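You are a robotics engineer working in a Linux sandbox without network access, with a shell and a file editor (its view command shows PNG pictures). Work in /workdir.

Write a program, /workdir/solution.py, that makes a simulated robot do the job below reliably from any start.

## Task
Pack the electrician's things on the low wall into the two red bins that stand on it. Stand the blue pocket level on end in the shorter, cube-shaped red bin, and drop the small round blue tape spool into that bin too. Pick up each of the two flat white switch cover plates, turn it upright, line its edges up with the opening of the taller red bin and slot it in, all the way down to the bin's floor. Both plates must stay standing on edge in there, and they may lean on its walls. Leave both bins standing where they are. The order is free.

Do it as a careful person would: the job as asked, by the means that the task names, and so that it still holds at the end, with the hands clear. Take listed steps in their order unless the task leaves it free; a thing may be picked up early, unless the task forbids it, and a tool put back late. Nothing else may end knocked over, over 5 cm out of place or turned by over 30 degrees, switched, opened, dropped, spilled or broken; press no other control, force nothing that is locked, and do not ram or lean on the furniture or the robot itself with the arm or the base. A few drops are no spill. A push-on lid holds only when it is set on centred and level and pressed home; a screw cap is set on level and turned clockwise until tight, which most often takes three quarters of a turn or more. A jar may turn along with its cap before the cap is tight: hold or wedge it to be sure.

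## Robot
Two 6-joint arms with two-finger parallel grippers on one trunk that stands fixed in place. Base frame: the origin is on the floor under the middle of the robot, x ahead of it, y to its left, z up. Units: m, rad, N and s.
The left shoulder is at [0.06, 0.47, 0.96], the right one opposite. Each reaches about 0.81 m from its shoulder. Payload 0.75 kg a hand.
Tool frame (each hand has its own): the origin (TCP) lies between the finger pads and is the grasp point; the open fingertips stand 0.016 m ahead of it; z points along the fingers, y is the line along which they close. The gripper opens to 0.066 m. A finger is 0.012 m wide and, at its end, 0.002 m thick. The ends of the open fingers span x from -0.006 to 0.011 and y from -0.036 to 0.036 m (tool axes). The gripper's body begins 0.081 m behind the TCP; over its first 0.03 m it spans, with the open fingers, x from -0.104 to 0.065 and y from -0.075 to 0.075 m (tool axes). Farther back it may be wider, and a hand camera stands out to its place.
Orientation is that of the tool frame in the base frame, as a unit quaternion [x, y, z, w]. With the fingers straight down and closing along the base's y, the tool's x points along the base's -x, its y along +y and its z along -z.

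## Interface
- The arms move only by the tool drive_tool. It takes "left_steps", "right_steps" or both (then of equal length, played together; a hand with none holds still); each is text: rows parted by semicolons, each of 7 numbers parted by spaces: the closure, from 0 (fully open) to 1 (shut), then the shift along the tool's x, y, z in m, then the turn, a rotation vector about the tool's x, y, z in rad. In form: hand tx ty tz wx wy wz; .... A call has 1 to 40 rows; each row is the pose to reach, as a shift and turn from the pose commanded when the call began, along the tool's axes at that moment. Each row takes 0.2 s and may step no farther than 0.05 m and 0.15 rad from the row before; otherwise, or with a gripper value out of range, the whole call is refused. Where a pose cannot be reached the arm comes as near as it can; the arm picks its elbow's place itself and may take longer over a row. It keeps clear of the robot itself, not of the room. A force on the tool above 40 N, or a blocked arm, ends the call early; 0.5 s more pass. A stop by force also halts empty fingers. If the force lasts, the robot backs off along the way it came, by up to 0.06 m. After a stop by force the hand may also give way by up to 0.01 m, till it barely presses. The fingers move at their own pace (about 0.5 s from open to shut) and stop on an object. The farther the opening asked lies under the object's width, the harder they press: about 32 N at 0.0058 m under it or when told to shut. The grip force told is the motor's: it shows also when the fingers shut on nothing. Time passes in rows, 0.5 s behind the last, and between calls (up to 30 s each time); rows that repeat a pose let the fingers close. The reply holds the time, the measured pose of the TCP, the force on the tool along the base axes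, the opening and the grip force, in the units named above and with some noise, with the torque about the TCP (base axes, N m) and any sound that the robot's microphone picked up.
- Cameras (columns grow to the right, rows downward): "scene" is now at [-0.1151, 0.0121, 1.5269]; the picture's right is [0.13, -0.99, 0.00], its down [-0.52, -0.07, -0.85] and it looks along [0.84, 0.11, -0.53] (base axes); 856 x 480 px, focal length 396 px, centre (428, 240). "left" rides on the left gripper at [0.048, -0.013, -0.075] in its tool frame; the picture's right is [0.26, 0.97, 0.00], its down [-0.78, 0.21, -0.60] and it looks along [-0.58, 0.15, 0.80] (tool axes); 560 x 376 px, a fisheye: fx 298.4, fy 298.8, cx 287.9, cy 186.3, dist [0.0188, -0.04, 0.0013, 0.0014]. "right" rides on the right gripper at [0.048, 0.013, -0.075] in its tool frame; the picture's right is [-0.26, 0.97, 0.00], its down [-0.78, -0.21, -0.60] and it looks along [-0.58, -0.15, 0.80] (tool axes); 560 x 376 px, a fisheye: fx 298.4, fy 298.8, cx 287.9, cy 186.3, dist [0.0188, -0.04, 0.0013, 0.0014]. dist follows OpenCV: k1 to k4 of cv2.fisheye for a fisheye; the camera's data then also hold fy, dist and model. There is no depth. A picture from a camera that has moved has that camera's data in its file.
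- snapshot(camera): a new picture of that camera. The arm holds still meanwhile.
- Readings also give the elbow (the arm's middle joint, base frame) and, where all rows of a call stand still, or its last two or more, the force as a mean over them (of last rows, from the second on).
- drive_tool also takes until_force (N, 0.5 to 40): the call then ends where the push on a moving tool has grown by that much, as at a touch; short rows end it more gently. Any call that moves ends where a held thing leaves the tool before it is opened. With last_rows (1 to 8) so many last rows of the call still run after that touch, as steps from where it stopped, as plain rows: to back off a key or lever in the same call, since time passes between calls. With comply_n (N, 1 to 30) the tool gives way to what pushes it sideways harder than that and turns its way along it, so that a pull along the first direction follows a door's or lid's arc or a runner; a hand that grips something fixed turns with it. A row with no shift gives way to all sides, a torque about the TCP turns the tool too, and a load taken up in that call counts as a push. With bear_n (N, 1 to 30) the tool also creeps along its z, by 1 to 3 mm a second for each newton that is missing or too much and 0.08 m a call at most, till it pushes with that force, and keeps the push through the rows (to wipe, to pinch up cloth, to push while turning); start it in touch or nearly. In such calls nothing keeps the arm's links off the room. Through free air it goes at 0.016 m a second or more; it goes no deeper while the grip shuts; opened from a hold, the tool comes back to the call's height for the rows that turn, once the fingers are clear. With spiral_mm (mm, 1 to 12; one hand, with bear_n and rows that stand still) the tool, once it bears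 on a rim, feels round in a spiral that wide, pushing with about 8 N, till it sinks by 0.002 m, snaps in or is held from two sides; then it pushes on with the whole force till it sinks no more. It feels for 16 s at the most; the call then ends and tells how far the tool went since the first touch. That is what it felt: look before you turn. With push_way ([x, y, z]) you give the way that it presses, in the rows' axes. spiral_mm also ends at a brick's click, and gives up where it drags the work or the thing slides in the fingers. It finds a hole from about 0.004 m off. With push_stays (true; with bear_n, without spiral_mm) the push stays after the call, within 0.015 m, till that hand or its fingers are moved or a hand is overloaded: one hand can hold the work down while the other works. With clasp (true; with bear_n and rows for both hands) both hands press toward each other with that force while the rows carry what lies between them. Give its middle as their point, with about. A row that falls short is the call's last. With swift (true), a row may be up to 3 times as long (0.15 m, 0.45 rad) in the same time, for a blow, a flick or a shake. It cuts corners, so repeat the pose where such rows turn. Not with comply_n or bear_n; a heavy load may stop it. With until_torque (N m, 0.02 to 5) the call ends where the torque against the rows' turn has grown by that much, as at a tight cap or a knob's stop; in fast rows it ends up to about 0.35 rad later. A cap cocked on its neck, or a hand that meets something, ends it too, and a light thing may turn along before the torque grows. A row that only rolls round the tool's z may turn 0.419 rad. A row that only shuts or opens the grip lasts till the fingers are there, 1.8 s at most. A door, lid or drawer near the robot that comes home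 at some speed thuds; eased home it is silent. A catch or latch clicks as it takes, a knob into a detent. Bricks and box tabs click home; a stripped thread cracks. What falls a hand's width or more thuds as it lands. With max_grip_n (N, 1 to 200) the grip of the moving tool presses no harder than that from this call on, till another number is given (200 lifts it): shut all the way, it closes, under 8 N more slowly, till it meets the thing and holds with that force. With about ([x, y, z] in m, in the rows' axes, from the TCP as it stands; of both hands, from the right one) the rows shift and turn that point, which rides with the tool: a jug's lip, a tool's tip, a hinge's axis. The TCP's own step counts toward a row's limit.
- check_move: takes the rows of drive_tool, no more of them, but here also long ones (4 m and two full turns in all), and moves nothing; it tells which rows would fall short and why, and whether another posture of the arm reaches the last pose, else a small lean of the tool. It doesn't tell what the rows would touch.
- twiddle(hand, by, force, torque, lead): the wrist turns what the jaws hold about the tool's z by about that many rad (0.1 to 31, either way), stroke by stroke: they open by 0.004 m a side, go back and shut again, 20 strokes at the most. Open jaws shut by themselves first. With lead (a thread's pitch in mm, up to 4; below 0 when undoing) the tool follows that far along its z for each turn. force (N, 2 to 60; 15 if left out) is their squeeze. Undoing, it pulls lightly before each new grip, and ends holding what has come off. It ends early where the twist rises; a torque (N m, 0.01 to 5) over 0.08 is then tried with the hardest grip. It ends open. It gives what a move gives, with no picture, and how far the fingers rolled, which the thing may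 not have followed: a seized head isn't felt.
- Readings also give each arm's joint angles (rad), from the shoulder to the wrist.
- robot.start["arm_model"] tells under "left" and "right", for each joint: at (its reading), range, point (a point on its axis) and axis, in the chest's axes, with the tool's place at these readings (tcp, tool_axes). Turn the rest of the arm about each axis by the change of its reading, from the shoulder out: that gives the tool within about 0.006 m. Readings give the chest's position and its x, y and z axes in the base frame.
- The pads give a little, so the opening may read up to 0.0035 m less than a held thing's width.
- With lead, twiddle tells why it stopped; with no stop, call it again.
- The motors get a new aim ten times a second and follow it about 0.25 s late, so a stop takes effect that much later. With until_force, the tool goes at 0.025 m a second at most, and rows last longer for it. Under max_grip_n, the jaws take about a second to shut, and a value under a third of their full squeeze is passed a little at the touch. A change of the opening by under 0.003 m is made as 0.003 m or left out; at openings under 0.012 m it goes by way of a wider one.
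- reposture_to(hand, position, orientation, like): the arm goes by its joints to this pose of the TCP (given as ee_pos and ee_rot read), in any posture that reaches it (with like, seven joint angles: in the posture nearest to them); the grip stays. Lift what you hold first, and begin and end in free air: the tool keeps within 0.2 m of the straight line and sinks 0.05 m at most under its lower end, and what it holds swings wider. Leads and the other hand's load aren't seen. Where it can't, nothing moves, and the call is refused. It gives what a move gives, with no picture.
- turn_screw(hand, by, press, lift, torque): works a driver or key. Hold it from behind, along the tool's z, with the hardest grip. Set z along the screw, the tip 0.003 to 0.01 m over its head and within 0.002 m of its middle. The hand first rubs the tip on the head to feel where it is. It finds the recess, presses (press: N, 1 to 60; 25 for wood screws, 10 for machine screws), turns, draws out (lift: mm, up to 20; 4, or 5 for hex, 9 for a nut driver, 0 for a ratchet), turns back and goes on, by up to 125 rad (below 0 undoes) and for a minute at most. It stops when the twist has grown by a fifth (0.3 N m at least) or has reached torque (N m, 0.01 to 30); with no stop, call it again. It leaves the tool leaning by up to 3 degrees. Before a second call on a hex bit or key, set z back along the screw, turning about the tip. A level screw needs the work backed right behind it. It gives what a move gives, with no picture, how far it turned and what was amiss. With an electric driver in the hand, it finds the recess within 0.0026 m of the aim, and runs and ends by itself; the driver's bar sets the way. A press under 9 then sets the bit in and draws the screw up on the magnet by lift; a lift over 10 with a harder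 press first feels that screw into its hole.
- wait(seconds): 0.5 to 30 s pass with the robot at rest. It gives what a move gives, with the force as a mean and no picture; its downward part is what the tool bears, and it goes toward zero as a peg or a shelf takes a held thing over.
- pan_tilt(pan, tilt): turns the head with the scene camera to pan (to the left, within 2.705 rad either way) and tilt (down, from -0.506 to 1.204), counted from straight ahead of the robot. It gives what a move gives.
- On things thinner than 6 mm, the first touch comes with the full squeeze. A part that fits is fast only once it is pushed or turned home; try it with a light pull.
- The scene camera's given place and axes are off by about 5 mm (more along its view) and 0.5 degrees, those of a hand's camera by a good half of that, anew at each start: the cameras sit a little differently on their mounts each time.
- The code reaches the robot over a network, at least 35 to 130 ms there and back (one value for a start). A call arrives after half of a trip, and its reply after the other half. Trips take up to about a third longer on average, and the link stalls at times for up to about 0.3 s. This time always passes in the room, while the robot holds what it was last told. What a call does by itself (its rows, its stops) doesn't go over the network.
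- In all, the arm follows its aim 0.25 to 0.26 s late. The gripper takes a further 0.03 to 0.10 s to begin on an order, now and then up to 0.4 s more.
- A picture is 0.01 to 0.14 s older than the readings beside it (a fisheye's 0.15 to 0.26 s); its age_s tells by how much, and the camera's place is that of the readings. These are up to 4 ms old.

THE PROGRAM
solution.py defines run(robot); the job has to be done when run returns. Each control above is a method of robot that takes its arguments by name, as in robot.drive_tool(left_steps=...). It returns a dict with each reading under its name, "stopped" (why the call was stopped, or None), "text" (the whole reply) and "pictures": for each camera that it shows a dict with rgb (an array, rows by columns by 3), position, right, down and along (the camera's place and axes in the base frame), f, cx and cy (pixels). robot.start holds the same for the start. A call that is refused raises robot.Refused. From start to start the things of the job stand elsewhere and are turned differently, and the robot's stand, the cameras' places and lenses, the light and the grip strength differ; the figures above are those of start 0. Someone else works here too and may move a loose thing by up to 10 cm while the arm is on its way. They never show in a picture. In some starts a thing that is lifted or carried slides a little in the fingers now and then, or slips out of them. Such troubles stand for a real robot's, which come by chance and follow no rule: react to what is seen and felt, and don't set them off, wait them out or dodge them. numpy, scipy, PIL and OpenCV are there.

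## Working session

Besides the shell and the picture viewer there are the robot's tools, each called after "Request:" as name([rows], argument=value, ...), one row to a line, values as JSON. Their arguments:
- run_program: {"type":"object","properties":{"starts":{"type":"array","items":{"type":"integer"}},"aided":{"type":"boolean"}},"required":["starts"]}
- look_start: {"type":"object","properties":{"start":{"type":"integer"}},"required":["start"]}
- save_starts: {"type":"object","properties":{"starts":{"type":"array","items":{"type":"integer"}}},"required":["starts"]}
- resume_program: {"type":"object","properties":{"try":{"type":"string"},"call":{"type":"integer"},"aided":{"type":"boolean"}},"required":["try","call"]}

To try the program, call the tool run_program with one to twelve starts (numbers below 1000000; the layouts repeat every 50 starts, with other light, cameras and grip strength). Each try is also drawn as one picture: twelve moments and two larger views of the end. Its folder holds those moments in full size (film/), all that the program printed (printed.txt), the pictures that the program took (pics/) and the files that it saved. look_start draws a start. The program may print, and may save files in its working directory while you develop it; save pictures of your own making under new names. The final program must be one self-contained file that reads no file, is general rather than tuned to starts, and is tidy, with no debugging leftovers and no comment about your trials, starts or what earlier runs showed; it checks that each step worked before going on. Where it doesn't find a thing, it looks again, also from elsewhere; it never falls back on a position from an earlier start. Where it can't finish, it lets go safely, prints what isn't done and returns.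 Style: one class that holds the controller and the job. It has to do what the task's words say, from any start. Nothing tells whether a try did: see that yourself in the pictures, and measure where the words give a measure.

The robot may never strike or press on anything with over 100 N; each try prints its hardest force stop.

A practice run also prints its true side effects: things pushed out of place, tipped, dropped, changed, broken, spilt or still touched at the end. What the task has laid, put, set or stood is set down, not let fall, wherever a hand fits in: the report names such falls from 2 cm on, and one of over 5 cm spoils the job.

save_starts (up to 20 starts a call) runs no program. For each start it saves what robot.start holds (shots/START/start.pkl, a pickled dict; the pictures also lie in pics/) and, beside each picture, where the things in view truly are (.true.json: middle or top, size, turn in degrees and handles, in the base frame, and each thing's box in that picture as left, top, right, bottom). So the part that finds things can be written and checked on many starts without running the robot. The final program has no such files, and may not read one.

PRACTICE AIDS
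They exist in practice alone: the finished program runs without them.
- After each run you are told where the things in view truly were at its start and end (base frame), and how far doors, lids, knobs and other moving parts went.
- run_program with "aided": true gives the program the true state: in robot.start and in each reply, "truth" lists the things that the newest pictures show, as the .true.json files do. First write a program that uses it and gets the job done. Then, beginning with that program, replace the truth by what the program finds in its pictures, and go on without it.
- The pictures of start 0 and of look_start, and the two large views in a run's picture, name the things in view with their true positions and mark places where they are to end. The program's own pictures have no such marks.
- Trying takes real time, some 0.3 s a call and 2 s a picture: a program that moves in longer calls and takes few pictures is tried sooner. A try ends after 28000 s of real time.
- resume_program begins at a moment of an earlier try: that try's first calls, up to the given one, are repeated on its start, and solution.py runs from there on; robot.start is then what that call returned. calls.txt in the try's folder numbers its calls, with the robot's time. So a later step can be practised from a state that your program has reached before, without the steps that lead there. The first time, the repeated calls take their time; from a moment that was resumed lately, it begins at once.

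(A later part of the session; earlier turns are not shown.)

```bash
cd /workdir/dev; cat p1_base.py
```

```text
"""Packs the level, the tape spool and both cover plates into the two red bins.

One Kalman filter holds the places of the things together with the errors of the cameras'
mounts and of the arms' joints. It is fed by fitting the things' outlines to the pictures.
Every grasp and path is chosen by a search over a model of the hands and the things.
"""
import itertools
import math
from contextlib import suppress
from functools import lru_cache, partial
from types import SimpleNamespace as Record

import cv2
import numpy as np
from scipy.ndimage import gaussian_filter1d
from scipy.spatial import ConvexHull
from scipy.spatial.transform import Rotation

HANDS = ("left", "right")
DEG = math.pi / 180
X, Y, Z = np.eye(3)
WALL_TOP, WALL_WIDTH = 0.872, 0.116
BIN_FLOOR, BIN_WALL = 0.004, 0.003
FULL_GAP, PLATE_GAP = 0.066, 0.013
FINGERTIP = np.array([0.003, 0.0, 0.016])
CAMERA = np.array([0.048, 0.0, -0.075])
HEAD_TURNS = ((0, 0.75), (0.35, 0.85), (-0.35, 0.85), (0, 0.6))
JOINT_ERRORS = np.array([1, 1, 1.3, 3, 2.5, 3]) * DEG
WOOD = np.array([100.0, 82.0, 63.0])


# ---------------------------------------------------------------- rigid motions

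def frame(position=(0, 0, 0), turn=(0, 0, 0)):
    """A pose from a position and a rotation vector."""
    pose = np.eye(4)
    pose[:3, :3] = cv2.Rodrigues(np.array(turn, float))[0]
    pose[:3, 3] = position
    return pose


def spin(axis, angle):
    return frame(turn=axis * angle)


def turn_of(pose):
    return Rotation.from_matrix(pose[:3, :3]).as_rotvec()


def inverse(pose):
    result = np.eye(4)
    result[:3, :3] = pose[:3, :3].T
    result[:3, 3] = -pose[:3, 3] @ pose[:3, :3]
    return result


def carried(pose, points):
    return points @ pose[:3, :3].T + pose[:3, 3]


def between(a, b, share):
    step = inverse(a) @ b
    return a @ frame(step[:3, 3] * share, turn_of(step) * share)


def apart(a, b):
    """Distance and angle between two poses."""
    cosine = (np.sum(a[:3, :3] * b[:3, :3]) - 1) / 2
    return np.linalg.norm(a[:3, 3] - b[:3, 3]), math.acos(max(-1.0, min(1.0, cosine)))


def subdivided(poses, step, turn):
    """The poses with others put between them, at most step and turn apart."""
    path = [poses[0]]
    for a, b in zip(poses, poses[1:]):
        distance, angle = apart(a, b)
        count = max(1, math.ceil(max(distance / step, angle / turn)))
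        path += [between(a, b, k / count) for k in range(1, count)] + [b]
    return path


def pointing(heading, tilt, roll=0.0):
    """Fingers tilted from straight down toward a heading; with no roll the camera is below."""
    return spin(Z, heading) @ spin(Y, math.pi - tilt) @ spin(Z, roll)


def hanging(heading):
    """A thing's long axis straight down, with its width toward a heading."""
    return spin(Z, heading - math.pi / 2) @ spin(Y, math.pi / 2)


def heading_of(vector):
    return math.atan2(vector[1], vector[0])


def slant_of(pose):
    """How far a thing's long axis is from upright."""
    return math.acos(min(1.0, abs(pose[2, 0])))


def other_hand(hand):
    return HANDS[hand == "left"]


def wrapped(angle, period=2 * math.pi):
    return (angle + period / 2) % period - period / 2


def unit(vectors):
    return vectors / (np.linalg.norm(vectors, axis=-1, keepdims=True) + 1e-12)


# ---------------------------------------------------------------- solids

def box(low, high):
    return np.array(list(itertools.product(*zip(low, high))), float)


def ring(length, width, radius, z, steps=4):
    """Points round a rectangle with rounded corners."""
    points = []
    for k, (sx, sy) in enumerate(((1, 1), (-1, 1), (-1, -1), (1, -1))):
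        for angle in np.linspace(k, k + 1, steps) * math.pi / 2:
            points.append([sx * (length / 2 - radius) + radius * math.cos(angle),
                           sy * (width / 2 - radius) + radius * math.sin(angle), z])
    return np.array(points)


def solid(corners, spacing=0.007):
    """A convex solid, as its faces' planes and points along its edges."""
    hull = ConvexHull(corners)
    planes = np.unique(hull.equations.round(6), axis=0)
    touches = np.abs(corners @ planes[:, :3].T + planes[:, 3]) < 1e-5
    points = [corners[hull.vertices]]
    for i, j in itertools.combinations(hull.vertices, 2):
        if np.sum(touches[i] & touches[j]) >= 2:
            count = int(np.linalg.norm(corners[i] - corners[j]) / spacing) + 2
            points.append(np.linspace(corners[i], corners[j], count)[1:-1])
    return Record(points=np.vstack(points), planes=planes, counts=[len(planes)])


def joined(solids):
    return Record(points=np.vstack([s.points for s in solids]),
                  planes=np.vstack([s.planes for s in solids]),
                  counts=[n for s in solids for n in s.counts])


def placed(body, pose):
    normals = body.planes[:, :3] @ pose[:3, :3].T
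    planes = np.column_stack([normals, body.planes[:, 3] - normals @ pose[:3, 3]])
    return Record(points=carried(pose, body.points), planes=planes, counts=body.counts)


def firsts(body):
    return np.cumsum([0] + body.counts[:-1])


def clearance(a, b, limit=0.06):
    """About the distance between two bodies, up to limit; below zero where they overlap."""
    least = limit
    for one, other in ((a, b), (b, a)):
        low, high = other.points.min(0) - limit, other.points.max(0) + limit
        near = one.points[np.all((one.points > low) & (one.points < high), axis=1)]
        if len(near):
            heights = other.planes[:, :3] @ near.T + other.planes[:, 3:]
            least = min(least, min(part.max(0).min() for part in np.split(heights, firsts(other)[1:])))
    return least


def room(body, poses, obstacles, needed=-1.0, limit=0.02):
    """The least clearance of a body over some poses; it stops looking once under needed."""
    least = limit
    for pose in poses:
        least = min(least, clearance(placed(body, pose), obstacles, limit))
        if least <= needed:
            break
    return least


def first_hit(body, origin, rays, swell=0.0):
    """How far each ray runs till it meets the body, grown by swell."""
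    height = (body.planes[:, :3] @ origin + body.planes[:, 3] - swell)[:, None]
    slope = body.planes[:, :3] @ rays.T + 1e-12
    run = -height / slope
    enters = np.maximum.reduceat(np.where(slope < 0, run, -np.inf), firsts(body))
    leaves = np.minimum.reduceat(np.where(slope > 0, run, np.inf), firsts(body))
    return np.where((enters < leaves) & (enters > 0), enters, np.inf).min(0)


def bin_model(length, width, height):
    low, high = -height / 2, height / 2
    skins = [np.vstack([ring(length - 0.017, width - 0.017, 0.006, low),
                        ring(length - 0.010, width - 0.010, 0.009, low + 0.0035),
                        ring(length, width, 0.009, high - 0.004)]),
             np.vstack([ring(length + 0.006, width + 0.006, 0.012, z) for z in (high - 0.004, high - 0.001)])]
    half = np.array([length, width]) / 2
    parts = [box([*(0.006 - half), low], [*(half - 0.006), low + BIN_FLOOR])]
    for axis, side in itertools.product((0, 1), (-1, 1)):
        corners = []
        for z, outer, inner in ((low, -0.005, -0.005 - BIN_WALL), (high, 0.003, -BIN_WALL)):
            for out, along in itertools.product((outer, inner), (-1, 1)):
                corner = [0, 0, z]
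                corner[axis] = side * (half[axis] + out)
                corner[1 - axis] = along * (half[1 - axis] + outer - 0.003)
                corners.append(corner)
        parts.append(np.array(corners))
    return Record(size=np.array([length, width, height]), colour="red", skins=skins,
                  hulls=[solid(skin) for skin in skins], body=joined([solid(part) for part in parts]))


def block_model(length, width, height, radius, colour, grips, squeezes=(200,), steps=2):
    """A thing to pack, with the range that the opening reads on it and the grip's forces in turn."""
    skin = np.vstack([ring(length, width, radius, z, steps) for z in (-height / 2, height / 2)])
    return Record(size=np.array([length, width, height]), colour=colour, grips=grips, squeezes=squeezes,
                  skins=[skin], body=solid(skin))


MODELS = {"tall bin": bin_model(0.098, 0.088, 0.135),
          "cube bin": bin_model(0.100, 0.100, 0.095),
          "level": block_model(0.1695, 0.0315, 0.0215, 0.001, "blue", (0.026, 0.036)),
          "level on its side": block_model(0.1695, 0.0215, 0.0315, 0.001, "blue", (0.016, 0.025)),
          "spool": block_model(0.052, 0.052, 0.013, 0.0259, "blue", (0.036, 0.056), (5, 20), 6),
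          "plate": block_model(0.114, 0.070, 0.0055, 0.0005, "pale", (0.002, 0.008))}

# Slices of a finger: z, x from and to, y from and to (counted from half the opening).
FINGER = ((0.016, -0.003, 0.009, 0.000, 0.002), (-0.030, -0.020, 0.020, 0.003, 0.023),
          (-0.050, -0.027, 0.026, 0.004, 0.026), (-0.075, -0.027, 0.026, 0.005, 0.026))
# The corners between which the hand's camera sees a finger's outline.
FINGER_OUTLINE = np.array([[0.0129, 0.0126, -0.008], [0.0079, 0.0025, 0.016], [0.0079, 0.0001, 0.016],
                           [-0.0017, 0.0, 0.016], [-0.0102, 0.0023, -0.008]])


@lru_cache(maxsize=None)
def fingers_model(millimetres):
    return joined([solid(np.array([[x, side * (millimetres / 2000 + y), z]
                                   for z, x0, x1, y0, y1 in FINGER for x in (x0, x1) for y in (y0, y1)]))
                   for side in (-1, 1)])


@lru_cache(maxsize=None)
def palm_model(hand):
    """The gripper behind its fingers: rail, motor, wrist, the block on its back, the camera."""
    y = -0.013 if hand == "left" else 0.013
    block = np.array([[x, side, z] for side in (-0.026, 0.026)
                      for x, z in ((-0.100, -0.093), (-0.114, -0.122), (-0.075, -0.139), (-0.060, -0.110))])
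    return joined([solid(part) for part in (
        box((-0.020, -0.076, -0.100), (0.017, 0.076, -0.074)),
        box((-0.041, -0.020, -0.140), (0.030, 0.020, -0.086)),
        box((-0.045, -0.045, -0.225), (0.045, 0.045, -0.135)), block,
        box((0.015, y - 0.013, -0.095), (0.065, y + 0.013, -0.072)))])


@lru_cache(maxsize=None)
def hand_model(hand, millimetres):
    return joined([fingers_model(millimetres), palm_model(hand)])


WALL = solid(box((0, -1, -WALL_TOP), (WALL_WIDTH, 1, 0)), 0.012)
LINK = solid(box((-0.04, -0.04, -0.03), (0.04, 0.04, 0.32)), 0.03)


# ---------------------------------------------------------------- pictures

def project(lens, camera, points):
    """Pixels of points in the base frame."""
    local = carried(inverse(camera), points)
    if lens.dist is None:
        return local[:, :2] / np.maximum(local[:, 2:], 1e-3) * lens.focal + lens.centre
    radius = np.hypot(local[:, 0], local[:, 1]) + 1e-12
    angle = np.arctan2(radius, local[:, 2])
    bent = angle * np.polyval([*lens.dist[::-1], 1], np.minimum(angle, 1.4) ** 2)
    return local[:, :2] * (bent / radius)[:, None] * lens.focal + lens.centre


def rays_of(lens, camera, pixels):
    """Directions of pixels in the base frame."""
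    flat = (pixels - lens.centre) / lens.focal
    if lens.dist is None:
        return unit(np.column_stack([flat, np.ones(len(flat))])) @ camera[:3, :3].T
    angle = bent = np.hypot(flat[:, 0], flat[:, 1]) + 1e-12
    for _ in range(8):
        angle = bent / np.polyval([*lens.dist[::-1], 1], angle ** 2)
    return np.column_stack([flat * (np.sin(angle) / bent)[:, None], np.cos(angle)]) @ camera[:3, :3].T


def sampled(image, pixels):
    return cv2.remap(image, pixels.astype(np.float32), None, cv2.INTER_LINEAR)


def ramp(value, low, high):
    return np.clip((value - low) / (high - low), 0, 1)


def tinge(colour, rgb):
    """How much of red or blue is left in pixels, also under a sheen."""
    return rgb @ np.array([1, -2, 1] if colour == "red" else [-1, 0, 1], np.float32) / (rgb.sum(-1) + 20)


def likeness(colour, rgb):
    """How much pixels look like a colour, from 0 to 1."""
    total = rgb.sum(-1) + 20
    if colour == "red":
        return ramp(np.minimum(tinge(colour, rgb), (rgb[..., 0] - rgb[..., 1]) / total), 0.08, 0.18)
    if colour == "blue":
        return ramp((rgb[..., 2] - rgb[..., 0]) / total, 0.07, 0.18)
    return ramp(np.abs(rgb[..., 0] - rgb[..., 2]) / total, 0.115, 0.07) * ramp(total, 170, 320)


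def silhouette(eye, corners, focal):
    """Points along the outline of a convex solid, and the outline's direction at each."""
    sights = corners - eye
    along = unit(sights.mean(0))
    across = unit(np.cross(along, [0.3, 0.9, 0.1]))
    flat = sights @ np.array([across, np.cross(along, across)]).T / np.maximum(sights @ along, 1e-3)[:, None]
    rim = corners[cv2.convexHull(flat.astype(np.float32), returnPoints=False)[:, 0]]
    edges = np.roll(rim, -1, 0) - rim
    middles = rim + edges / 2 - eye
    lengths = focal * np.linalg.norm(np.cross(edges, middles), axis=1) / np.sum(middles ** 2, 1) + 1e-6
    ends = np.cumsum(lengths)
    count = int(np.clip(ends[-1] / 3, 24, 160))
    runs = (np.arange(count) + 0.5) * ends[-1] / count
    k = np.searchsorted(ends, runs)
    return rim[k] + edges[k] * (1 - (ends[k] - runs) / lengths[k])[:, None], unit(edges[k])


def skins_in(view, model):
    """The solids that make up a thing's outline; from the head, only the spool's upper flange shows blue."""
    if model is MODELS["spool"] and view.camera == "scene":
        return [np.maximum(model.skins[0], [-1, -1, model.size[2] / 2 - 0.002])]
    return model.skins


def find_edges(view, pixels, normals, colour, reach):
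    """Where, along each outward normal, a patch of that colour ends, how plainly, and if there is light to tell."""
    offsets = np.arange(-reach - 4, reach + 4.01, 0.5)
    line = pixels[:, None] + normals[:, None] * offsets[:, None]
    tangents = (normals[:, ::-1] * [1, -1])[:, None]
    rgb = gaussian_filter1d(sum(sampled(view.image, line + k * tangents) for k in (-1, 0, 1)) / 3, 1.2, axis=1)
    free = sampled(view.free, line) > 0.99
    inside, outside, offsets = rgb[:, 4:-12], rgb[:, 12:-4], offsets[8:-8]
    step = np.linalg.norm(inside - outside, axis=-1) + 1e-6
    brighter = (outside - inside).sum(-1) / ((outside + inside).sum(-1) + 20)
    if colour == "wall":
        score = ramp(brighter, 0.05, 0.3) * ramp(outside.sum(-1), 280, 420)
    elif colour == "dark":
        score = ramp(brighter, 0.03, 0.45)
    elif colour == "pale":
        score = likeness(colour, inside) * ramp(step / (np.linalg.norm(inside, axis=-1) + 10), 0.04, 0.3)
        score *= np.where(brighter > 0, 0.6, 1)
    else:
        within, without = tinge(colour, inside), tinge(colour, outside)
        faint = ramp(within - without, 0.02, 0.08) * ramp(within, 0.0, 0.04) * ramp(without, 0.14, 0.07)
        score = np.maximum(likeness(colour, inside) - likeness(colour, outside), 0.5 * faint * ramp(step, 6, 16))
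    score = score * free[:, 2:-14] * free[:, 14:-2]
    fall, way = -np.gradient(rgb, axis=1), (inside - outside) / step[..., None]
    sharpness = np.clip((fall[:, 8:-8] * way).sum(-1) / step, 0, 0.3)
    best = np.argmax(score * (1 + 2 * sharpness) * np.exp(-0.5 * (offsets / reach) ** 2), axis=1)
    rows, around = np.arange(len(best)), np.arange(-4, 5)
    peak = (fall[rows[:, None], best[:, None] + 8 + around] * way[rows, best][:, None]).sum(-1)
    peak = np.maximum(peak - 0.4 * peak.max(1, keepdims=True), 0) + 1e-9
    lit = inside[:, len(offsets) // 2].sum(-1) > (150 if colour == "pale" else 60)
    lit |= outside[:, len(offsets) // 2].sum(-1) > 150
    return offsets[best] + peak @ around / 2 / peak.sum(1), score[rows, best], lit


def verdict(agreement, telling, leverage):
    """How well an outline's telling points agree with a picture: all of them, and those that fix the worse axis."""
    match = agreement[telling].mean() if telling.any() else 0.0
    weights = ramp(np.abs(leverage[telling]), 0.15, 0.5)
    return Record(match=match, shown=int(telling.sum()),
                  worst=((agreement[telling] @ weights + 4 * match) / (weights.sum(0) + 4)).min())


def blot_match(likely, outline, reach):
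    """Slides an outline over a map; gives the scores of the shifts, and the shifts."""
    corner = np.floor(outline.min(0)).astype(int) - 5
    size = np.ceil(outline.max(0)).astype(int) + 6 - corner
    inside = np.zeros(size[::-1], np.uint8)
    cv2.fillConvexPoly(inside, cv2.convexHull(np.round((outline - corner) * 16).astype(np.int32)), 1, shift=4)
    border = cv2.dilate(inside, np.ones((5, 5), np.uint8)) - inside
    kernel = (inside / inside.sum() - 0.7 * border / border.sum()).astype(np.float32)
    columns, rows = (np.arange(c - reach, c + s + reach) for c, s in zip(corner, size))
    patch = sampled(likely, np.dstack(np.meshgrid(columns, rows)))
    shifts = np.dstack(np.meshgrid(*[np.arange(-reach, reach + 1)] * 2)).reshape(-1, 2)
    return cv2.matchTemplate(patch, kernel, cv2.TM_CCORR).ravel(), shifts


def best_of(candidates, rate, enough, least):
    """The candidate whose clearance, counted up to enough, most outweighs its cost.

    Candidates are pairs of a cost (in metres of clearance) and a choice. rate gets a choice and
    the clearance that it needs to win; it gives a record with a clearance, or None.
    """
    best = None
    for cost, choice in sorted(candidates, key=lambda pair: pair[0]):
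        needed = max(least, best.score + cost) if best else least
        if needed >= enough:
            break
        rated = rate(choice, needed)
        if rated and rated.clearance > needed:
            rated.score = min(rated.clearance, enough) - cost - getattr(rated, "cost", 0)
            if not best or rated.score > best.score:
                best = rated
    return best


def choices(*options):
    """Every combination of options, each a mapping from a value to its cost, as candidates."""
    return [(sum(option[value] for option, value in zip(options, choice)), choice)
            for choice in itertools.product(*options)]


def costs(values, rate, best=0):
    return {value: rate * abs(value - best) for value in values}


class Setback(Exception):
    """A step didn't work; the scene has to be looked at afresh."""
```

```bash
cd /workdir/dev; sed -n 1,330p p2_ctrl.py
```

```text
class Packer:
    """The controller and the job."""

    MOUNT = {"scene": slice(0, 6), "left": slice(6, 12), "right": slice(12, 18)}
    JOINTS = {"left": slice(18, 24), "right": slice(24, 30)}
    NAMES = ("wall", "tall bin", "cube bin", "level", "spool", "first plate", "second plate")

    def __init__(self, robot):
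        self.robot = robot
        self.reading = robot.start
        self.arms = {hand: self.read_arm(hand) for hand in HANDS}
        self.angles = {hand: self.read_joints(hand) for hand in HANDS}
        self.things = {name: Record(name=name, model=MODELS.get("plate" if "plate" in name else name),
                                    slot=slice(30 + 6 * k, 36 + 6 * k), pose=None, holder=None,
                                    packed=False, done=False, least=0.45, searches=0, missed=None, touched=False,
                                    was_at=None, lay_at=None, hold=None, stand=None, inside=None)
                       for k, name in enumerate(self.NAMES)}
        self.wall, self.tall, self.cube, self.level, self.spool, *self.plates = self.things.values()
        spread = [0.005] * 3 + [0.6 * DEG] * 3 + ([0.002, 0.002, 0.004] + [0.35 * DEG] * 3) * 2
        spread += [*JOINT_ERRORS] * 2 + [0] * 6 * len(self.things)
        self.state = np.zeros(len(spread))
        self.covariance = np.diag(np.square(spread))
        self.gains, self.holds = {}, self.plate_holds()
        self.span, self.clutter = (0.0, 0.0), []
        self.upset = False

    # ------------------------------------------------------------ the arms' geometry

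    def read_arm(self, hand):
        model = self.robot.start["arm_model"][hand]
        shoulder, elbow, wrist = (np.array(model["point"][k]) for k in (1, 3, 5))
        upper, fore = elbow - shoulder, wrist - elbow
        limits, q = np.delete(np.array(model["range"]), 2, 0), np.delete(self.reading[f"{hand}_joint angles"], 2)
        return Record(shoulder=shoulder + np.round(self.reading["chest position"], 3),
                      upper=np.linalg.norm(upper), fore=np.linalg.norm(fore),
                      palm=np.linalg.norm(model["tcp"] - wrist),
                      crook=model["at"][3] - math.acos(unit(upper) @ unit(fore)),
                      sense=model["axis"][0][2], low=limits[:, 0] + 0.02, high=limits[:, 1] - 0.02,
                      aim=None, goal=q, ways=np.zeros(6), trim=np.zeros(6),
                      gap=FULL_GAP, calibrated_at=q, way_out=[], calibrated=False, side=1)

    def read_joints(self, hand):
        """The joint readings, refined by the finer reading of the tool's position."""
        q = np.delete(self.reading[f"{hand}_joint angles"], 2)
        here = self.links(hand, q)[2][:3, 3]
        slope = np.array([self.links(hand, q + 1e-5 * way)[2][:3, 3] - here for way in np.eye(6)]).T * 1e5
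        return q + np.linalg.pinv(slope, rcond=0.1) @ (self.reading[f"{hand}_ee_pos"] - here)

    def links(self, hand, q):
        """Poses of the upper arm, the forearm and the tool."""
        arm = self.arms[hand]
        upper = frame(arm.shoulder, Z * arm.sense * q[0]) @ spin(Y, q[1] + arm.crook)
        fore = upper @ frame(Z * arm.upper, Y * (q[2] - arm.crook))
        wrist = fore @ frame(Z * arm.fore, Z * arm.sense * q[3]) @ spin(Y, q[4])
        return upper, fore, wrist @ frame(Z * arm.palm, Z * arm.sense * q[5])

    def tool_at(self, hand, q, state=None):
        """Where the tool truly is when the joints read q."""
        return self.links(hand, q + (self.state if state is None else state)[self.JOINTS[hand]])[2]

    def tool(self, hand):
        return self.tool_at(hand, self.angles[hand])

    def postures(self, hand, pose):
        """The joint readings that put the tool at a pose."""
        arm = self.arms[hand]
        wrist = pose[:3, 3] - pose[:3, 2] * arm.palm - arm.shoulder
        cosine = (wrist @ wrist - arm.upper ** 2 - arm.fore ** 2) / (2 * arm.upper * arm.fore)
        if not -0.99 < cosine < math.cos(0.12):
            return []
        bend, heading = math.acos(cosine), heading_of(wrist)
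        lean = (math.atan2(math.hypot(wrist[0], wrist[1]), wrist[2])
                - math.atan2(arm.fore * math.sin(bend), arm.upper + arm.fore * cosine))
        rest = (spin(Z, heading) @ spin(Y, lean + bend))[:3, :3].T @ pose[:3, :3]
        found = []
        for flip in (1, -1):
            q = np.array([arm.sense * heading, lean - arm.crook, bend + arm.crook,
                          arm.sense * math.atan2(flip * rest[1, 2], flip * rest[0, 2]),
                          flip * math.acos(max(-1.0, min(1.0, rest[2, 2]))),
                          arm.sense * math.atan2(flip * rest[2, 1], -flip * rest[2, 0])])
            q -= self.state[self.JOINTS[hand]]
            if np.all(q > arm.low) and np.all(q < arm.high):
                found.append(q)
        return found

    def posture(self, hand, pose, near):
        return min(self.postures(hand, pose), key=lambda q: np.abs(q - near).sum(), default=None)

    def trace(self, hand, poses, start):
        """Joint readings along a path from a posture, or None if the arm can't follow it."""
        path = [start]
        for pose in poses:
            q = self.posture(hand, pose, path[-1])
            if q is None or np.abs(q - path[-1]).max() > 0.7:
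                return None
            path.append(q)
        return path[1:]

    def entry(self, hand, poses):
        """The easiest posture from which the arm can follow a path, with its cost, or None."""
        arm, path = self.arms[hand], subdivided(poses, 0.025, 0.2)
        traces = [self.trace(hand, path, q) for q in self.postures(hand, poses[0])]
        entries = [Record(q=trace[0], cost=max(self.strain(hand, q) for q in trace)) for trace in traces
                   if trace and all(q[2] > arm.crook + 0.3 and self.leeway(hand, q) > 0.05 for q in trace)]
        return min(entries, key=lambda entry: entry.cost, default=None)

    def leeway(self, hand, q):
        """How far the joints are from the ends of their ranges."""
        return min(np.min(q - self.arms[hand].low), np.min(self.arms[hand].high - q))

    def strain(self, hand, q):
        """A cost for postures that are twisted, stretched or near the wrist's dead point."""
        return (0.0004 * abs(q[3]) + 0.0001 * abs(q[5]) + 0.01 * max(0, 0.3 - abs(q[4]))
                + 0.01 * max(0, 0.5 - q[2] + self.arms[hand].crook) + 0.01 * max(0, 0.29 - self.leeway(hand, q)))

    # ------------------------------------------------------------ what stands in the way

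    def place(self, thing):
        return self.tool(thing.holder) @ thing.pose if thing.holder else thing.pose

    def held(self, hand):
        return next((thing for thing in self.things.values() if thing.holder == hand), None)

    def obstacles(self, *but, wall=True):
        bodies = [placed(thing.model.body, thing.pose) for thing in self.things.values()
                  if thing.pose is not None and not thing.holder and thing is not self.wall
                  and not any(thing is other for other in but)]
        if wall:
            bodies.append(placed(WALL, self.wall.pose))
        return joined(bodies + self.clutter)

    def fence_off(self):
        """Keeps the hands away from whatever stands on the wall beyond the job's things."""
        for thing in self.things.values():
            if thing.model and thing.pose is not None and not thing.holder:
                along = placed(thing.model.body, thing.pose).points[:, 1]
                self.span = min(self.span[0], along.min()), max(self.span[1], along.max())
        near = self.wall.pose[0, 3]
        self.clutter = [solid(box((near - 0.01, end + side * start, WALL_TOP),
                                  (near + WALL_WIDTH + 0.01, end + side * 0.5, WALL_TOP + height)), 0.015)
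                        for side, end in zip((-1, 1), self.span) for start, height in ((0.006, 0.075), (0.13, 0.35))]

    # ------------------------------------------------------------ moving

    def lag(self, hand, q, ways):
        """How far the joints come to rest beyond their aim, by weight and by friction."""
        upper, fore, tool = self.links(hand, q)
        out = unit(np.cross(upper[:3, 1], Z))
        wrist = tool[:3, 3] - tool[:3, 2] * self.arms[hand].palm
        elbow_out, wrist_out, tool_out = ((point - upper[:3, 3]) @ out for point in (fore[:3, 3], wrist, tool[:3, 3]))
        at_shoulder = 0.010 * elbow_out + 0.022 * wrist_out + 0.018 * tool_out + 0.005
        at_elbow = 0.008 * (wrist_out + tool_out - 2 * elbow_out)
        sag = np.array([0, at_shoulder, at_elbow, 0, 0.02 * (tool_out - wrist_out), 0])
        return sag - ways * np.array([0.002, 0.68 * at_shoulder, 0.005, 0.003, 0.004, 0.005])

    def aim_for(self, hand, q):
        """The joint aims that bring the arm from its last goal to q."""
        arm = self.arms[hand]
        arm.ways = np.where(np.abs(q - arm.goal) > 0.001, np.sign(q - arm.goal), arm.ways)
        arm.goal = q
        return q + arm.trim - self.lag(hand, q, arm.ways)

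    def order(self, control, **arguments):
        reply = getattr(self.robot, control)(**arguments)
        if "left_ee_pos" in reply:
            self.reading = reply
            self.angles = {hand: self.read_joints(hand) for hand in HANDS}
        return reply

    def drive(self, hand, aims, **options):
        """Sends tool poses as rows, with the opening last asked for."""
        arm = self.arms[hand]
        aims = subdivided([arm.aim] + aims, 0.045, 0.14)[1:]
        for k in range(0, len(aims), 40):
            steps = [inverse(arm.aim) @ aim for aim in aims[k:k + 40]]
            rows = [[1 - arm.gap / FULL_GAP, *step[:3, 3], *turn_of(step)] for step in steps]
            text = "; ".join(" ".join(f"{value:.5f}" for value in row) for row in rows)
            reply = self.order("drive_tool", **{f"{hand}_steps": text}, **options)
            arm.aim = arm.aim @ steps[-1]
            if reply["stopped"]:
                self.lose_aim(hand)
                raise Setback(f"the {hand} arm was stopped: {reply['stopped']}")

    def lose_aim(self, hand):
        """After a stop the arm aims at about where it is."""
        arm = self.arms[hand]
        arm.goal, arm.ways, arm.trim = self.angles[hand], np.zeros(6), np.zeros(6)
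        arm.aim = self.links(hand, arm.goal - self.lag(hand, arm.goal, arm.ways))[2]

    def glide(self, hand, postures):
        """Drives through postures that lie close together.

        In a nearly straight arm the joints' friction can read as a force that stops
        the call. The rest of the way is then gone by the joints.
        """
        arm = self.arms[hand]
        aims = [self.links(hand, self.aim_for(hand, q))[2] for q in postures]
        try:
            self.drive(hand, aims + aims[-1:])
        except Setback as setback:
            if "force" not in str(setback) or arm.goal[2] > arm.crook + 0.55:
                raise
            reached = np.argmin(np.abs(np.array(postures) - arm.goal).sum(1))
            for q in postures[reached + 1:] or postures[-1:]:
                self.swing(hand, q)

    def follow(self, hand, poses, speed=0.08):
        """Moves the tool along straight lines through the poses."""
        arm = self.arms[hand]
        path = subdivided([self.tool_at(hand, arm.goal)] + poses, speed * 0.2, speed * 1.2)
        postures = self.trace(hand, [between(*path[:2], 0.3), *path[1:]], arm.goal)
        if postures is None:
            raise Setback(f"a path is out of the {hand} arm's reach")
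        self.glide(hand, postures)

    def settle(self, hand, tolerance=0.002):
        """Corrects the aim till the readings are at the goal."""
        arm = self.arms[hand]
        for _ in range(3):
            q = self.angles[hand]
            distance, angle = apart(self.tool_at(hand, q), self.tool_at(hand, arm.goal))
            if distance < tolerance and angle < 8 * tolerance:
                return
            short = np.where(np.abs(arm.goal - q) > 0.002, arm.goal - q, 0)
            onward = short * arm.ways >= 0
            arm.trim = np.clip(arm.trim + np.where(onward, 0.8, 0.4) * short, -0.02, 0.02)
            arm.ways = np.where(onward | (np.abs(short) < 0.004), arm.ways, -arm.ways)
            self.glide(hand, [arm.goal])

    def set_gap(self, hand, gap, **options):
        arm = self.arms[hand]
        arm.gap = gap
        self.drive(hand, [arm.aim] * 3, **options)

    def swing(self, hand, q, stride=0.9):
        """Moves by the joints, in stretches short enough to stay on the planned path.

        A shoulder that turns back has its friction taken up first, or the tool would dip as it sets off.
        """
        arm = self.arms[hand]
        start = arm.goal
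        count = max(1, math.ceil(np.max(np.abs(q - start) * [1, 1, 1, 0.7, 1, 0.4]) / stride))
        arm.trim = np.zeros(6)
        turns_back = arm.ways[1] > 0 and q[1] < start[1] - 0.03
        if turns_back:
            arm.ways[1] = -1
        for k in range(0 if turns_back else 1, count + 1):
            reached, stop = arm.goal, start + (q - start) * k / count
            aim = self.aim_for(hand, stop)
            pose = self.links(hand, aim)[2]
            try:
                reply = self.order("reposture_to", hand=hand, position=pose[:3, 3].tolist(),
                                   orientation=Rotation.from_matrix(pose[:3, :3]).as_quat().tolist(),
                                   like=np.insert(aim, 2, 0).tolist())
            except self.robot.Refused as refusal:
                arm.goal = reached
                if stride < 0.15:
                    raise Setback(f"the {hand} arm refused a move: {refusal}") from None
                self.swing(hand, stop, stride / 2.5)
                continue
            arm.aim = pose
            if reply["stopped"]:
                self.lose_aim(hand)
                raise Setback(f"the {hand} arm was stopped: {reply['stopped']}")

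    def hops(self, hand, start, goal, point):
        """Ways from start to goal that keep a point of the tool, as seen from above, on the line between."""
        arm = self.arms[hand]

        def spot(q):
            return carried(self.tool_at(hand, q), point)

        def bent(q, target):
            for _ in range(5):
                slope = np.array([spot(q + 1e-4 * way) - spot(q) for way in np.eye(6)[:3]]).T * 1e4
                q = q + np.r_[np.clip(np.linalg.pinv(slope, rcond=0.05) @ (target - spot(q)), -0.3, 0.3), 0, 0, 0]
                q = np.clip(q, np.maximum(arm.low, [-9, -9, arm.crook + 0.3, -9, -9, -9]), arm.high)
            return q

        a, b, found = spot(start), spot(goal), []
        shares = np.linspace(0, 1, max(5, math.ceil(np.abs(goal - start).max() / 0.6) + 2))[1:-1]
        rises = ((0, 2), (0, 1), (0, 0.5), (0.03, 0.5), (0.06, 0.5), (0.1, 0.5))
        for (up, power), (sets_off, arrives) in itertools.product(rises, ((0, 1), (0.3, 1), (0.2, 0.75))):
            targets = [a + (b - a) * [s, ramp(s, sets_off, arrives), s ** power] + Z * up * math.sin(math.pi * s) ** 0.5
                       for s in shares]
            found.append((0.05 * up + 0.002 * (2 - power),
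                          [bent(start + (goal - start) * s, target) for s, target in zip(shares, targets)]))
        return found

    def route(self, hand, start, goal):
        """Postures from start to goal between which the hand and its load stay clear."""
        obstacles, load = self.obstacles(), self.held(hand)
        model = hand_model(hand, round(max(self.arms[hand].gap, self.reading[f"{hand}_finger_gap"]) * 1000))
        if load:
            model = joined([model, placed(load.model.body, load.pose)])

        def room_at(q):
            return clearance(placed(model, self.tool_at(hand, q)), obstacles, 0.04)

        def detours(q):
            shifts = ((0, 0.05), (0, 0.1), (0, 0.16), (0.06, 0.03), (0.06, 0.1), (0.13, 0.06), (0.2, 0.15))
            moved = [(back, up, self.posture(hand, frame((-back, 0, up)) @ self.tool_at(hand, q), q))
                     for back, up in shifts]
            return [(0.02 * up + 0.04 * back, via) for back, up, via in moved if via is not None]

        @lru_cache(maxsize=None)
        def stretch(a, b):
            a, b = np.array(a), np.array(b)
            count = math.ceil(np.abs(b - a) @ [0.6, 0.6, 0.5, 0.2, 0.3, 0.12] / 0.04) + 2
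            return min(room_at(q) for q in np.linspace(a, b, count))

        def rate(vias, _):
            stops = [tuple(q) for q in (start, *vias, goal)]
            return Record(stops=[*vias, goal], clearance=min(map(stretch, stops, stops[1:])))

        first, middle, last = detours(start), detours((start + goal) / 2), detours(goal)
        candidates = [(0, [])] + [(cost, [via]) for cost, via in first + middle + last]
        candidates += [(a + b, [one, two]) for (a, one), (b, two) in itertools.product(first, last)]
        if load and np.abs(goal - start).max() > 0.25:
            candidates = [(cost + 0.012, vias) for cost, vias in candidates]
            candidates += self.hops(hand, start, goal, load.pose[:3, 3])
        enough = min(0.035, room_at(start), room_at(goal))
        best = best_of(candidates, rate, enough, min(0.012, enough - 0.004))
        if not best:
            raise Setback(f"no clear way for the {hand} arm")
        return best.stops

    def travel(self, hand, q):
        for stop in self.route(hand, self.arms[hand].goal, q):
            self.swing(hand, stop)
```

```bash
cd /workdir/dev; sed -n 331,650p p2_ctrl.py
```

```text
    def parking(self, hand):
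        y = self.arms[hand].shoulder[1]
        return self.postures(hand, frame((0.27, y + math.copysign(0.08, y), 1.16)) @ pointing(0, 0))[0]

    # ------------------------------------------------------------ the filter

    def put(self, thing, pose, spread, holder=None):
        """Starts a thing's estimate afresh, in the base frame or in that of the hand that holds it."""
        thing.pose, thing.holder = pose, holder
        self.covariance[thing.slot] = self.covariance[:, thing.slot] = 0
        self.blur(thing.slot, spread)

    def blur(self, slot, spread):
        self.covariance[slot, slot] += np.diag(np.square(spread))

    def doubt(self, thing, shift, turn):
        """Allows that a thing on the wall has slid and turned."""
        self.blur(thing.slot, [shift, shift, 0, 0, 0, turn])

    def distrust(self, hand):
        """Has an arm calibrated anew, from other viewpoints."""
        slot, arm = self.JOINTS[hand], self.arms[hand]
        self.covariance[slot] = self.covariance[:, slot] = 0
        self.blur(slot, JOINT_ERRORS)
        self.blur(self.MOUNT["scene"], [0.002] * 3 + [0.2 * DEG] * 3)
        for thing in self.loose():
            self.doubt(thing, 0.003, 2 * DEG)
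        arm.calibrated, arm.side = False, -arm.side

    @staticmethod
    def corrected(thing, state):
        """A thing's pose with its part of a state; held things turn about the grip."""
        error = state[thing.slot]
        pivot = np.zeros(3) if thing.holder else thing.pose[:3, 3]
        return frame(pivot + error[:3], error[3:]) @ frame(-pivot) @ thing.pose

    def poses_in(self, view, state):
        """The camera's pose and the things' poses that a state stands for."""
        tools = {hand: self.tool_at(hand, view.joints[hand], state) for hand in HANDS}
        mount = state[self.MOUNT[view.camera]]
        camera = tools.get(view.camera, np.eye(4)) @ view.mount @ frame(mount[:3], mount[3:])
        return [camera] + [tools.get(thing.holder, np.eye(4)) @ self.corrected(thing, state)
                           for thing in self.things.values() if thing.pose is not None]

    def take(self, camera):
        """A new picture, in colours set by the wall's wood, with the robot's own parts masked."""
        self.order("wait", seconds=0.5)
        picture = self.order("snapshot", camera=camera)["pictures"][camera]
        told = frame(picture["position"])
        told[:3, :3] = Rotation.from_matrix(np.array([picture[k] for k in ("right", "down", "along")]).T).as_matrix()
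        joints = self.angles
        lens = Record(focal=np.array([picture["f"], picture.get("fy", picture["f"])]),
                      centre=np.array([picture["cx"], picture["cy"]]) - 0.5, dist=picture.get("dist"))
        mount = told if camera == "scene" else inverse(self.links(camera, joints[camera])[2]) @ told
        view = Record(camera=camera, lens=lens, mount=mount, joints=joints, image=picture["rgb"].astype(np.float32))
        pose = self.poses_in(view, self.state)[0]
        height, width = view.image.shape[:2]
        grid = np.dstack(np.meshgrid(np.arange(1.5, width, 4), np.arange(1.5, height, 4)))
        rays = rays_of(lens, pose, grid.reshape(-1, 2))
        covered = np.zeros(len(rays), bool)
        for hand in HANDS:
            upper, fore, tool = self.links(hand, joints[hand] + self.state[self.JOINTS[hand]])
            parts = [placed(fingers_model(round(self.reading[f"{hand}_finger_gap"] * 1000)), tool)]
            if hand != camera:
                parts += [placed(palm_model(hand), tool), placed(LINK, fore), placed(LINK, upper)]
            covered |= np.isfinite(first_hit(joined(parts), pose[:3, 3], rays, 0.003 if hand == camera else 0.005))
        if lens.dist is not None:
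            covered |= rays @ pose[:3, 2] < math.cos(1.0)
        view.free = cv2.resize(1 - covered.reshape(grid.shape[:2]).astype(np.float32), (width, height))
        if self.wall.pose is not None:
            self.balance(view, pose)
        return view

    def balance(self, view, camera):
        """Sets a picture's colours by the wall's top where it is bare: the warmest there that isn't red."""
        eye = camera[:3, 3]
        along = eye[1] * (view.camera != "scene") + np.linspace(-0.35, 0.35, 100)
        spots = carried(self.wall.pose, np.array([[x, y, 0] for x in (0.035, 0.06, 0.085) for y in along]))
        pixels = project(view.lens, camera, spots)[None]
        rgb, bare = sampled(view.image, pixels)[0] + 1, sampled(view.free, pixels)[0] > 0.99
        for thing in self.things.values():
            if thing.model and thing.pose is not None:
                bare &= np.isinf(first_hit(placed(thing.model.body, self.place(thing)), eye, unit(spots - eye), 0.006))
        rgb = rgb[bare & (rgb[:, 0] < 1.7 * rgb[:, 1]) & (rgb[:, 1] > 25)]
        if len(rgb) > 40 and eye[2] > WALL_TOP + 0.08:
            warmth = rgb[:, 0] / rgb[:, 2]
            self.gains[view.camera] = WOOD / np.median(rgb[warmth > 0.85 * np.percentile(warmth, 85)], axis=0)
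        view.image *= np.asarray(self.gains.get(view.camera, 1), np.float32)

    def outline(self, view, camera, thing, pose, others):
        """The points of a thing's outline that the picture should show, with pixels and normals."""
        eye = camera[:3, 3]
        if thing is self.wall:
            edge = inverse(pose) @ [*eye, 1]
            along = edge[1] + np.tan(np.linspace(-1.2, 1.2, 80)) * math.hypot(edge[0], edge[2])
            points = carried(pose, np.outer(along[(np.abs(along) < 0.7) & (edge[0] < -0.012) & (edge[2] > 0)], Y))
            ways, inward = np.tile(Y, (len(points), 1)), X + Z
        else:
            parts = [silhouette(eye, carried(pose, skin), view.lens.focal[0]) for skin in skins_in(view, thing.model)]
            if len(parts) == 2:
                for k, (points, ways) in enumerate(list(parts)):
                    alone = np.isinf(first_hit(placed(thing.model.hulls[1 - k], pose), eye, unit(points - eye), 0.0004))
                    parts[k] = points[alone], ways[alone]
            points, ways = (np.vstack(part) for part in zip(*parts))
            inward = pose[:3, 3] - points
        pixels = project(view.lens, camera, points)
        normals = unit(project(view.lens, camera, points + ways * 1e-4) - pixels)[:, ::-1] * [1, -1]
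        normals *= -np.sign(np.sum(normals * (project(view.lens, camera, points + inward * 1e-3) - pixels), 1))[:, None]
        shown = (points - eye) @ camera[:3, 2] > 0.02
        if thing.model is MODELS["plate"] and not thing.holder:
            shown &= unit(eye - pose[:3, 3])[2] > 0.35
        if shown.any():
            shown &= sampled(view.free, pixels[:, None] + normals[:, None] * [[-3], [3]]).min(1) > 0.99
            for body in others:
                hit = first_hit(body, eye, unit(points - eye), 0.001)
                shown &= hit > np.linalg.norm(points - eye, axis=1) - 0.004
        return points[shown], pixels[shown], normals[shown]

    def fit(self, view, only=None):
        """Fits the outlines to a picture; gives the new state and how well each thing matches."""
        known = [thing for thing in self.things.values() if thing.pose is not None]
        values, vectors = np.linalg.eigh(self.covariance)
        root = (vectors * np.sqrt(np.maximum(values, 0)))[:, values > 1e-12]
        before = np.array(self.poses_in(view, self.state))
        steps = [np.array(self.poses_in(view, self.state + 1e-3 * way)) @ np.linalg.inv(before) for way in root.T]
        twists = np.array([np.column_stack([s[:, :3, 3], s[:, [2, 0, 1], [1, 2, 0]]]) for s in steps]).T * 1e3
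        amounts, dropped = np.zeros(root.shape[1]), set()
        for stage, widest in enumerate((45, 30, 20, 12, 7, 4, 3, 3)):
            camera, *poses = self.poses_in(view, self.state + root @ amounts)
            bodies = [thing.model and placed(thing.model.body, pose) for thing, pose in zip(known, poses)]
            if camera[2, 3] < WALL_TOP + 0.01:
                bodies[0] = placed(WALL, poses[0])
            slopes, misses, weights, noises, reaches, report = [], [], [], [], [], {}
            for k, (thing, pose) in enumerate(zip(known, poses)):
                if not any(thing is other for other in only) if only else thing.packed and thing is not self.level:
                    continue
                others = [body for j, body in enumerate(bodies) if j != k and body
                          and (j * k == 0 or apart(pose, poses[j])[0] < 0.4)]
                points, pixels, normals = self.outline(view, camera, thing, pose, others)
                report[thing.name] = Record(match=0.0, worst=0.0, shown=0)
                if len(points) < 4:
                    continue
                pull = np.column_stack([np.sum((project(view.lens, camera, points + 1e-5 * axis) - pixels) * normals, 1)
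                                        for axis in (X, Y, Z)]) * 1e5
                slope = np.hstack([pull, np.cross(points, pull)]) @ (twists[:, k + 1] - twists[:, 0])
                reach = round(np.clip(2.5 * np.linalg.norm(slope, axis=1).max() + 2, 3, widest))
                colour = thing.model.colour if thing.model else "wall"
                miss, plain, lit = find_edges(view, pixels, normals, colour, reach)
                noise = np.hypot(0.45, 0.0005 * np.linalg.norm(pull, axis=1))
                good = plain > 0.3
                agreement = good * np.exp(-0.5 * (miss / (1.5 * noise)) ** 2)
                report[thing.name] = verdict(agreement, lit | good, unit(pull) @ pose[:3, :2])
                if stage == 6 and report[thing.name].match < 0.3:
                    dropped.add(thing.name)
                if thing.name not in dropped:
                    slopes.append(slope[good])
                    misses.append(miss[good] + slope[good] @ amounts)
                    weights.append(plain[good] * min(0.35, 16 / len(points)))
                    noises.append(noise[good])
                    reaches.append(np.full(good.sum(), reach))
            information = np.eye(len(amounts))
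            if not slopes:
                amounts = 0 * amounts
                break
            slope, miss, weight, noise, reach = map(np.concatenate, (slopes, misses, weights, noises, reaches))
            for narrowing in (2, 4, 6, 8):
                scale = np.maximum(reach / narrowing, noise)
                trust = weight / scale ** 2 / (1 + ((miss - slope @ amounts) / (2 * scale)) ** 2) ** 2
                information = np.eye(len(amounts)) + slope.T @ (slope * trust[:, None])
                amounts = np.linalg.solve(information, slope.T @ (trust * miss))
        return Record(state=self.state + root @ amounts, covariance=root @ np.linalg.solve(information, root.T),
                      report=report, surprise=amounts @ amounts)

    def absorb(self, view):
        """Takes what a picture tells into the filter."""
        for hand, arm in self.arms.items():
            moved = min(1.0, np.abs(view.joints[hand] - arm.calibrated_at).max())
            self.blur(self.JOINTS[hand], np.array([0.05, 0.08, 0.1, 0.2, 0.2, 0.2]) * DEG * math.sqrt(moved))
            arm.calibrated_at = view.joints[hand]
        result = self.fit(view)
        self.state, self.covariance = result.state, result.covariance
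        for thing in (thing for thing in self.things.values() if thing.pose is not None):
            thing.pose = self.corrected(thing, self.state)
            self.state[thing.slot] = 0
            if thing.packed and thing is not self.level and self.tall.pose is not None:
                thing.pose = self.tall.pose @ thing.inside
            elif thing is not self.wall and not thing.holder:
                self.doubt(thing, 0.0003, 0.2 * DEG)
        return view

    def sight_fingers(self, hand):
        """Finds how a hand's camera sits on its mount, from where it shows the open fingers."""
        view, slot = self.take(hand), self.MOUNT[hand]
        view.free[:] = 1
        points, ways = [], []
        for side, k in itertools.product((-1, 1), (0, 2, 3)):
            a, b = (FINGER_OUTLINE[k:k + 2] + Y * self.reading[f"{hand}_finger_gap"] / 2) * [1, side, 1]
            points += list(np.linspace(a, b, 12)[1:-1])
            ways += [side * unit(a - b)] * 10
        points, ways = np.array(points), np.array(ways)

        def pixels_at(error, shift=0.0):
            return project(view.lens, view.mount @ frame(error[:3], error[3:]), points + shift * ways)

        error, prior = np.zeros(6), np.linalg.inv(self.covariance[slot, slot])
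        for reach in (25, 20, 12, 8, 5, 3):
            pixels = pixels_at(error)
            normals = unit(pixels_at(error, 1e-4) - pixels)[:, ::-1] * [1, -1]
            miss, plain, _ = find_edges(view, pixels, normals, "dark", reach)
            shifts = np.array([pixels_at(error + 1e-6 * way) - pixels for way in np.eye(6)])
            slope = np.sum(shifts * normals, -1).T * 1e6
            miss += slope @ error
            for scale in (reach, reach / 3, reach / 5):
                trust = 0.2 * (plain > 0.2) / scale ** 2 / (1 + ((miss - slope @ error) / scale) ** 2) ** 2
                information = prior + slope.T @ (slope * trust[:, None])
                error = np.linalg.solve(information, slope.T @ (trust * miss))
        if np.mean((plain > 0.2) & (np.abs(miss - slope @ error) < 1)) > 0.7:
            self.state[slot], self.covariance[slot, slot] = error, np.linalg.inv(information)

    def look(self, camera):
        return self.absorb(self.take(camera))

    def try_pose(self, view, thing, pose, spread):
        """Starts a thing afresh at a pose; tells how well the picture bears that out, and the pose fitted."""
        self.put(thing, pose, spread, thing.holder)
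        result = self.fit(view, [thing])
        seen = result.report[thing.name]
        seen.score = seen.match * seen.shown / (seen.shown + 10) - 0.002 * result.surprise
        seen.pose = self.corrected(thing, result.state)
        return seen

    def choose(self, view, thing, poses, spread):
        """Starts a thing afresh at whichever of some poses the picture bears out best."""
        best = max((self.try_pose(view, thing, pose, spread) for pose in poses), key=lambda seen: seen.score)
        self.put(thing, best.pose, spread, thing.holder)
        return best

    # ------------------------------------------------------------ finding things

    def find_wall(self, view):
        """The wall's near edge, where its white face meets its darker top."""
        camera = self.poses_in(view, self.state)[0]
        xs, ys = np.arange(0.35, 0.8, 0.002), np.linspace(-0.4, 0.4, 81)
        spots = np.array([[x, y, WALL_TOP] for x in xs for y in ys])
        bright = np.median(sampled(view.image, project(view.lens, camera, spots).reshape(len(xs), -1, 2)).sum(-1), 1)
        edge = xs[np.argmin(gaussian_filter1d(bright, 1.5, order=1))]
        self.put(self.wall, frame((edge, 0, WALL_TOP)), [0.008, 0, 0, 0, 0, 0])
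        self.balance(view, camera)

    def sightings(self, view, model):
        """Poses on the wall at which a model covers a blot of its colour, best first."""
        camera = self.poses_in(view, self.state)[0]
        likely = likeness(model.colour, view.image)
        if model.colour == "pale":
            likely *= ramp(view.image.sum(-1), 270, 360)
        middle, height = self.wall.pose[0, 3] + WALL_WIDTH / 2, WALL_TOP + model.size[2] / 2
        yaws = [0] if model is MODELS["spool"] else np.arange(0, 90 if model is MODELS["cube bin"] else 180, 10) * DEG
        found = []
        for y, yaw in itertools.product(np.arange(-0.75, 0.76, 0.05), yaws):
            pose = frame((middle, y, height), Z * yaw)
            sight = carried(inverse(camera), pose[:3, 3])
            if unit(sight)[2] < 0.65:
                continue
            outline = project(view.lens, camera, carried(pose, np.vstack(skins_in(view, model))))
            scores, shifts = blot_match(likely, outline, 22 if view.camera == "scene" else 50)
            if scores.max() < 0.4:
                continue
            rays = rays_of(view.lens, camera, project(view.lens, camera, pose[None, :3, 3]) + shifts)
            spots = camera[:3, 3] + rays * (height - camera[2, 3]) / rays[:, 2:]
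            scores[(np.abs(spots[:, 0] - middle) > WALL_WIDTH / 2) | (np.abs(spots[:, 1] - y) > 0.028)] = 0
            k = np.argmax(scores)
            score = scores[k]
            if model.colour == "pale":
                slot = carried(frame(spots[k], Z * yaw), np.outer([-0.007, 0, 0.007], X))
                score += 0.15 * (1 - sampled(likely, project(view.lens, camera, slot)[None]).mean()) - 0.1
            if score > 0.4:
                found.append((score, frame(spots[k], Z * yaw)))
        return sorted(found, key=lambda pair: -pair[0])

    def offers(self, view, thing, spread):
        """A thing's likeliest places in a picture, each with a score."""
        spots, found = [], []
        for score, pose in self.sightings(view, thing.model):
            if len(spots) < 5 and all(apart(pose, other)[0] > 0.025 for _, other in spots):
                spots.append((score, pose))
        spots += [(0.4, other.was_at) for other in self.loose()
                  if other.model is thing.model and other.was_at is not None]
        for (score, pose), turn in itertools.product(spots, (0, 90 * DEG) if thing is self.tall else (0,)):
            seen = self.try_pose(view, thing, pose @ spin(Z, turn), spread)
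            if seen.score > (0.35 if score > 0.4 else 0.5):
                found.append((seen.score + score, seen.pose))
        thing.pose = None
        return found

    def taken(self, thing, pose):
        """Whether a place belongs to another thing that looks like this one."""
        body = placed(thing.model.body, pose)
        return any(apart(pose, other.pose)[0] < {"red": 0.08, "pale": 0.06, "blue": 0.03}[thing.model.colour]
                   or thing.model.colour == "blue" and clearance(body, placed(other.model.body, other.pose)) < -0.004
                   for other in self.things.values()
                   if other.model and other.model.colour == thing.model.colour and other.pose is not None
                   and not other.holder)

    def find(self, view, wanted):
        """Finds things anew in a picture; gives those that aren't there."""
        spread = [0.007, 0.005, 0, 0, 0, 5 * DEG]
        for thing in wanted:
            thing.pose = thing.holder = None
        for colour in ("red", "blue", "pale"):
            group = [thing for thing in wanted if thing.model.colour == colour]
            kinds = {id(thing.model): thing for thing in group}
            offers = {kind: self.offers(view, thing, spread) for kind, thing in kinds.items()}
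            ranked = [(*offer, thing) for thing in group for offer in offers[id(thing.model)]]
            for _, pose, thing in sorted(ranked, key=lambda offer: -offer[0]):
                if thing.pose is None and not self.taken(thing, pose):
                    self.put(thing, pose, spread)
        self.absorb(view)
        return [thing for thing in wanted if thing.pose is None]
```

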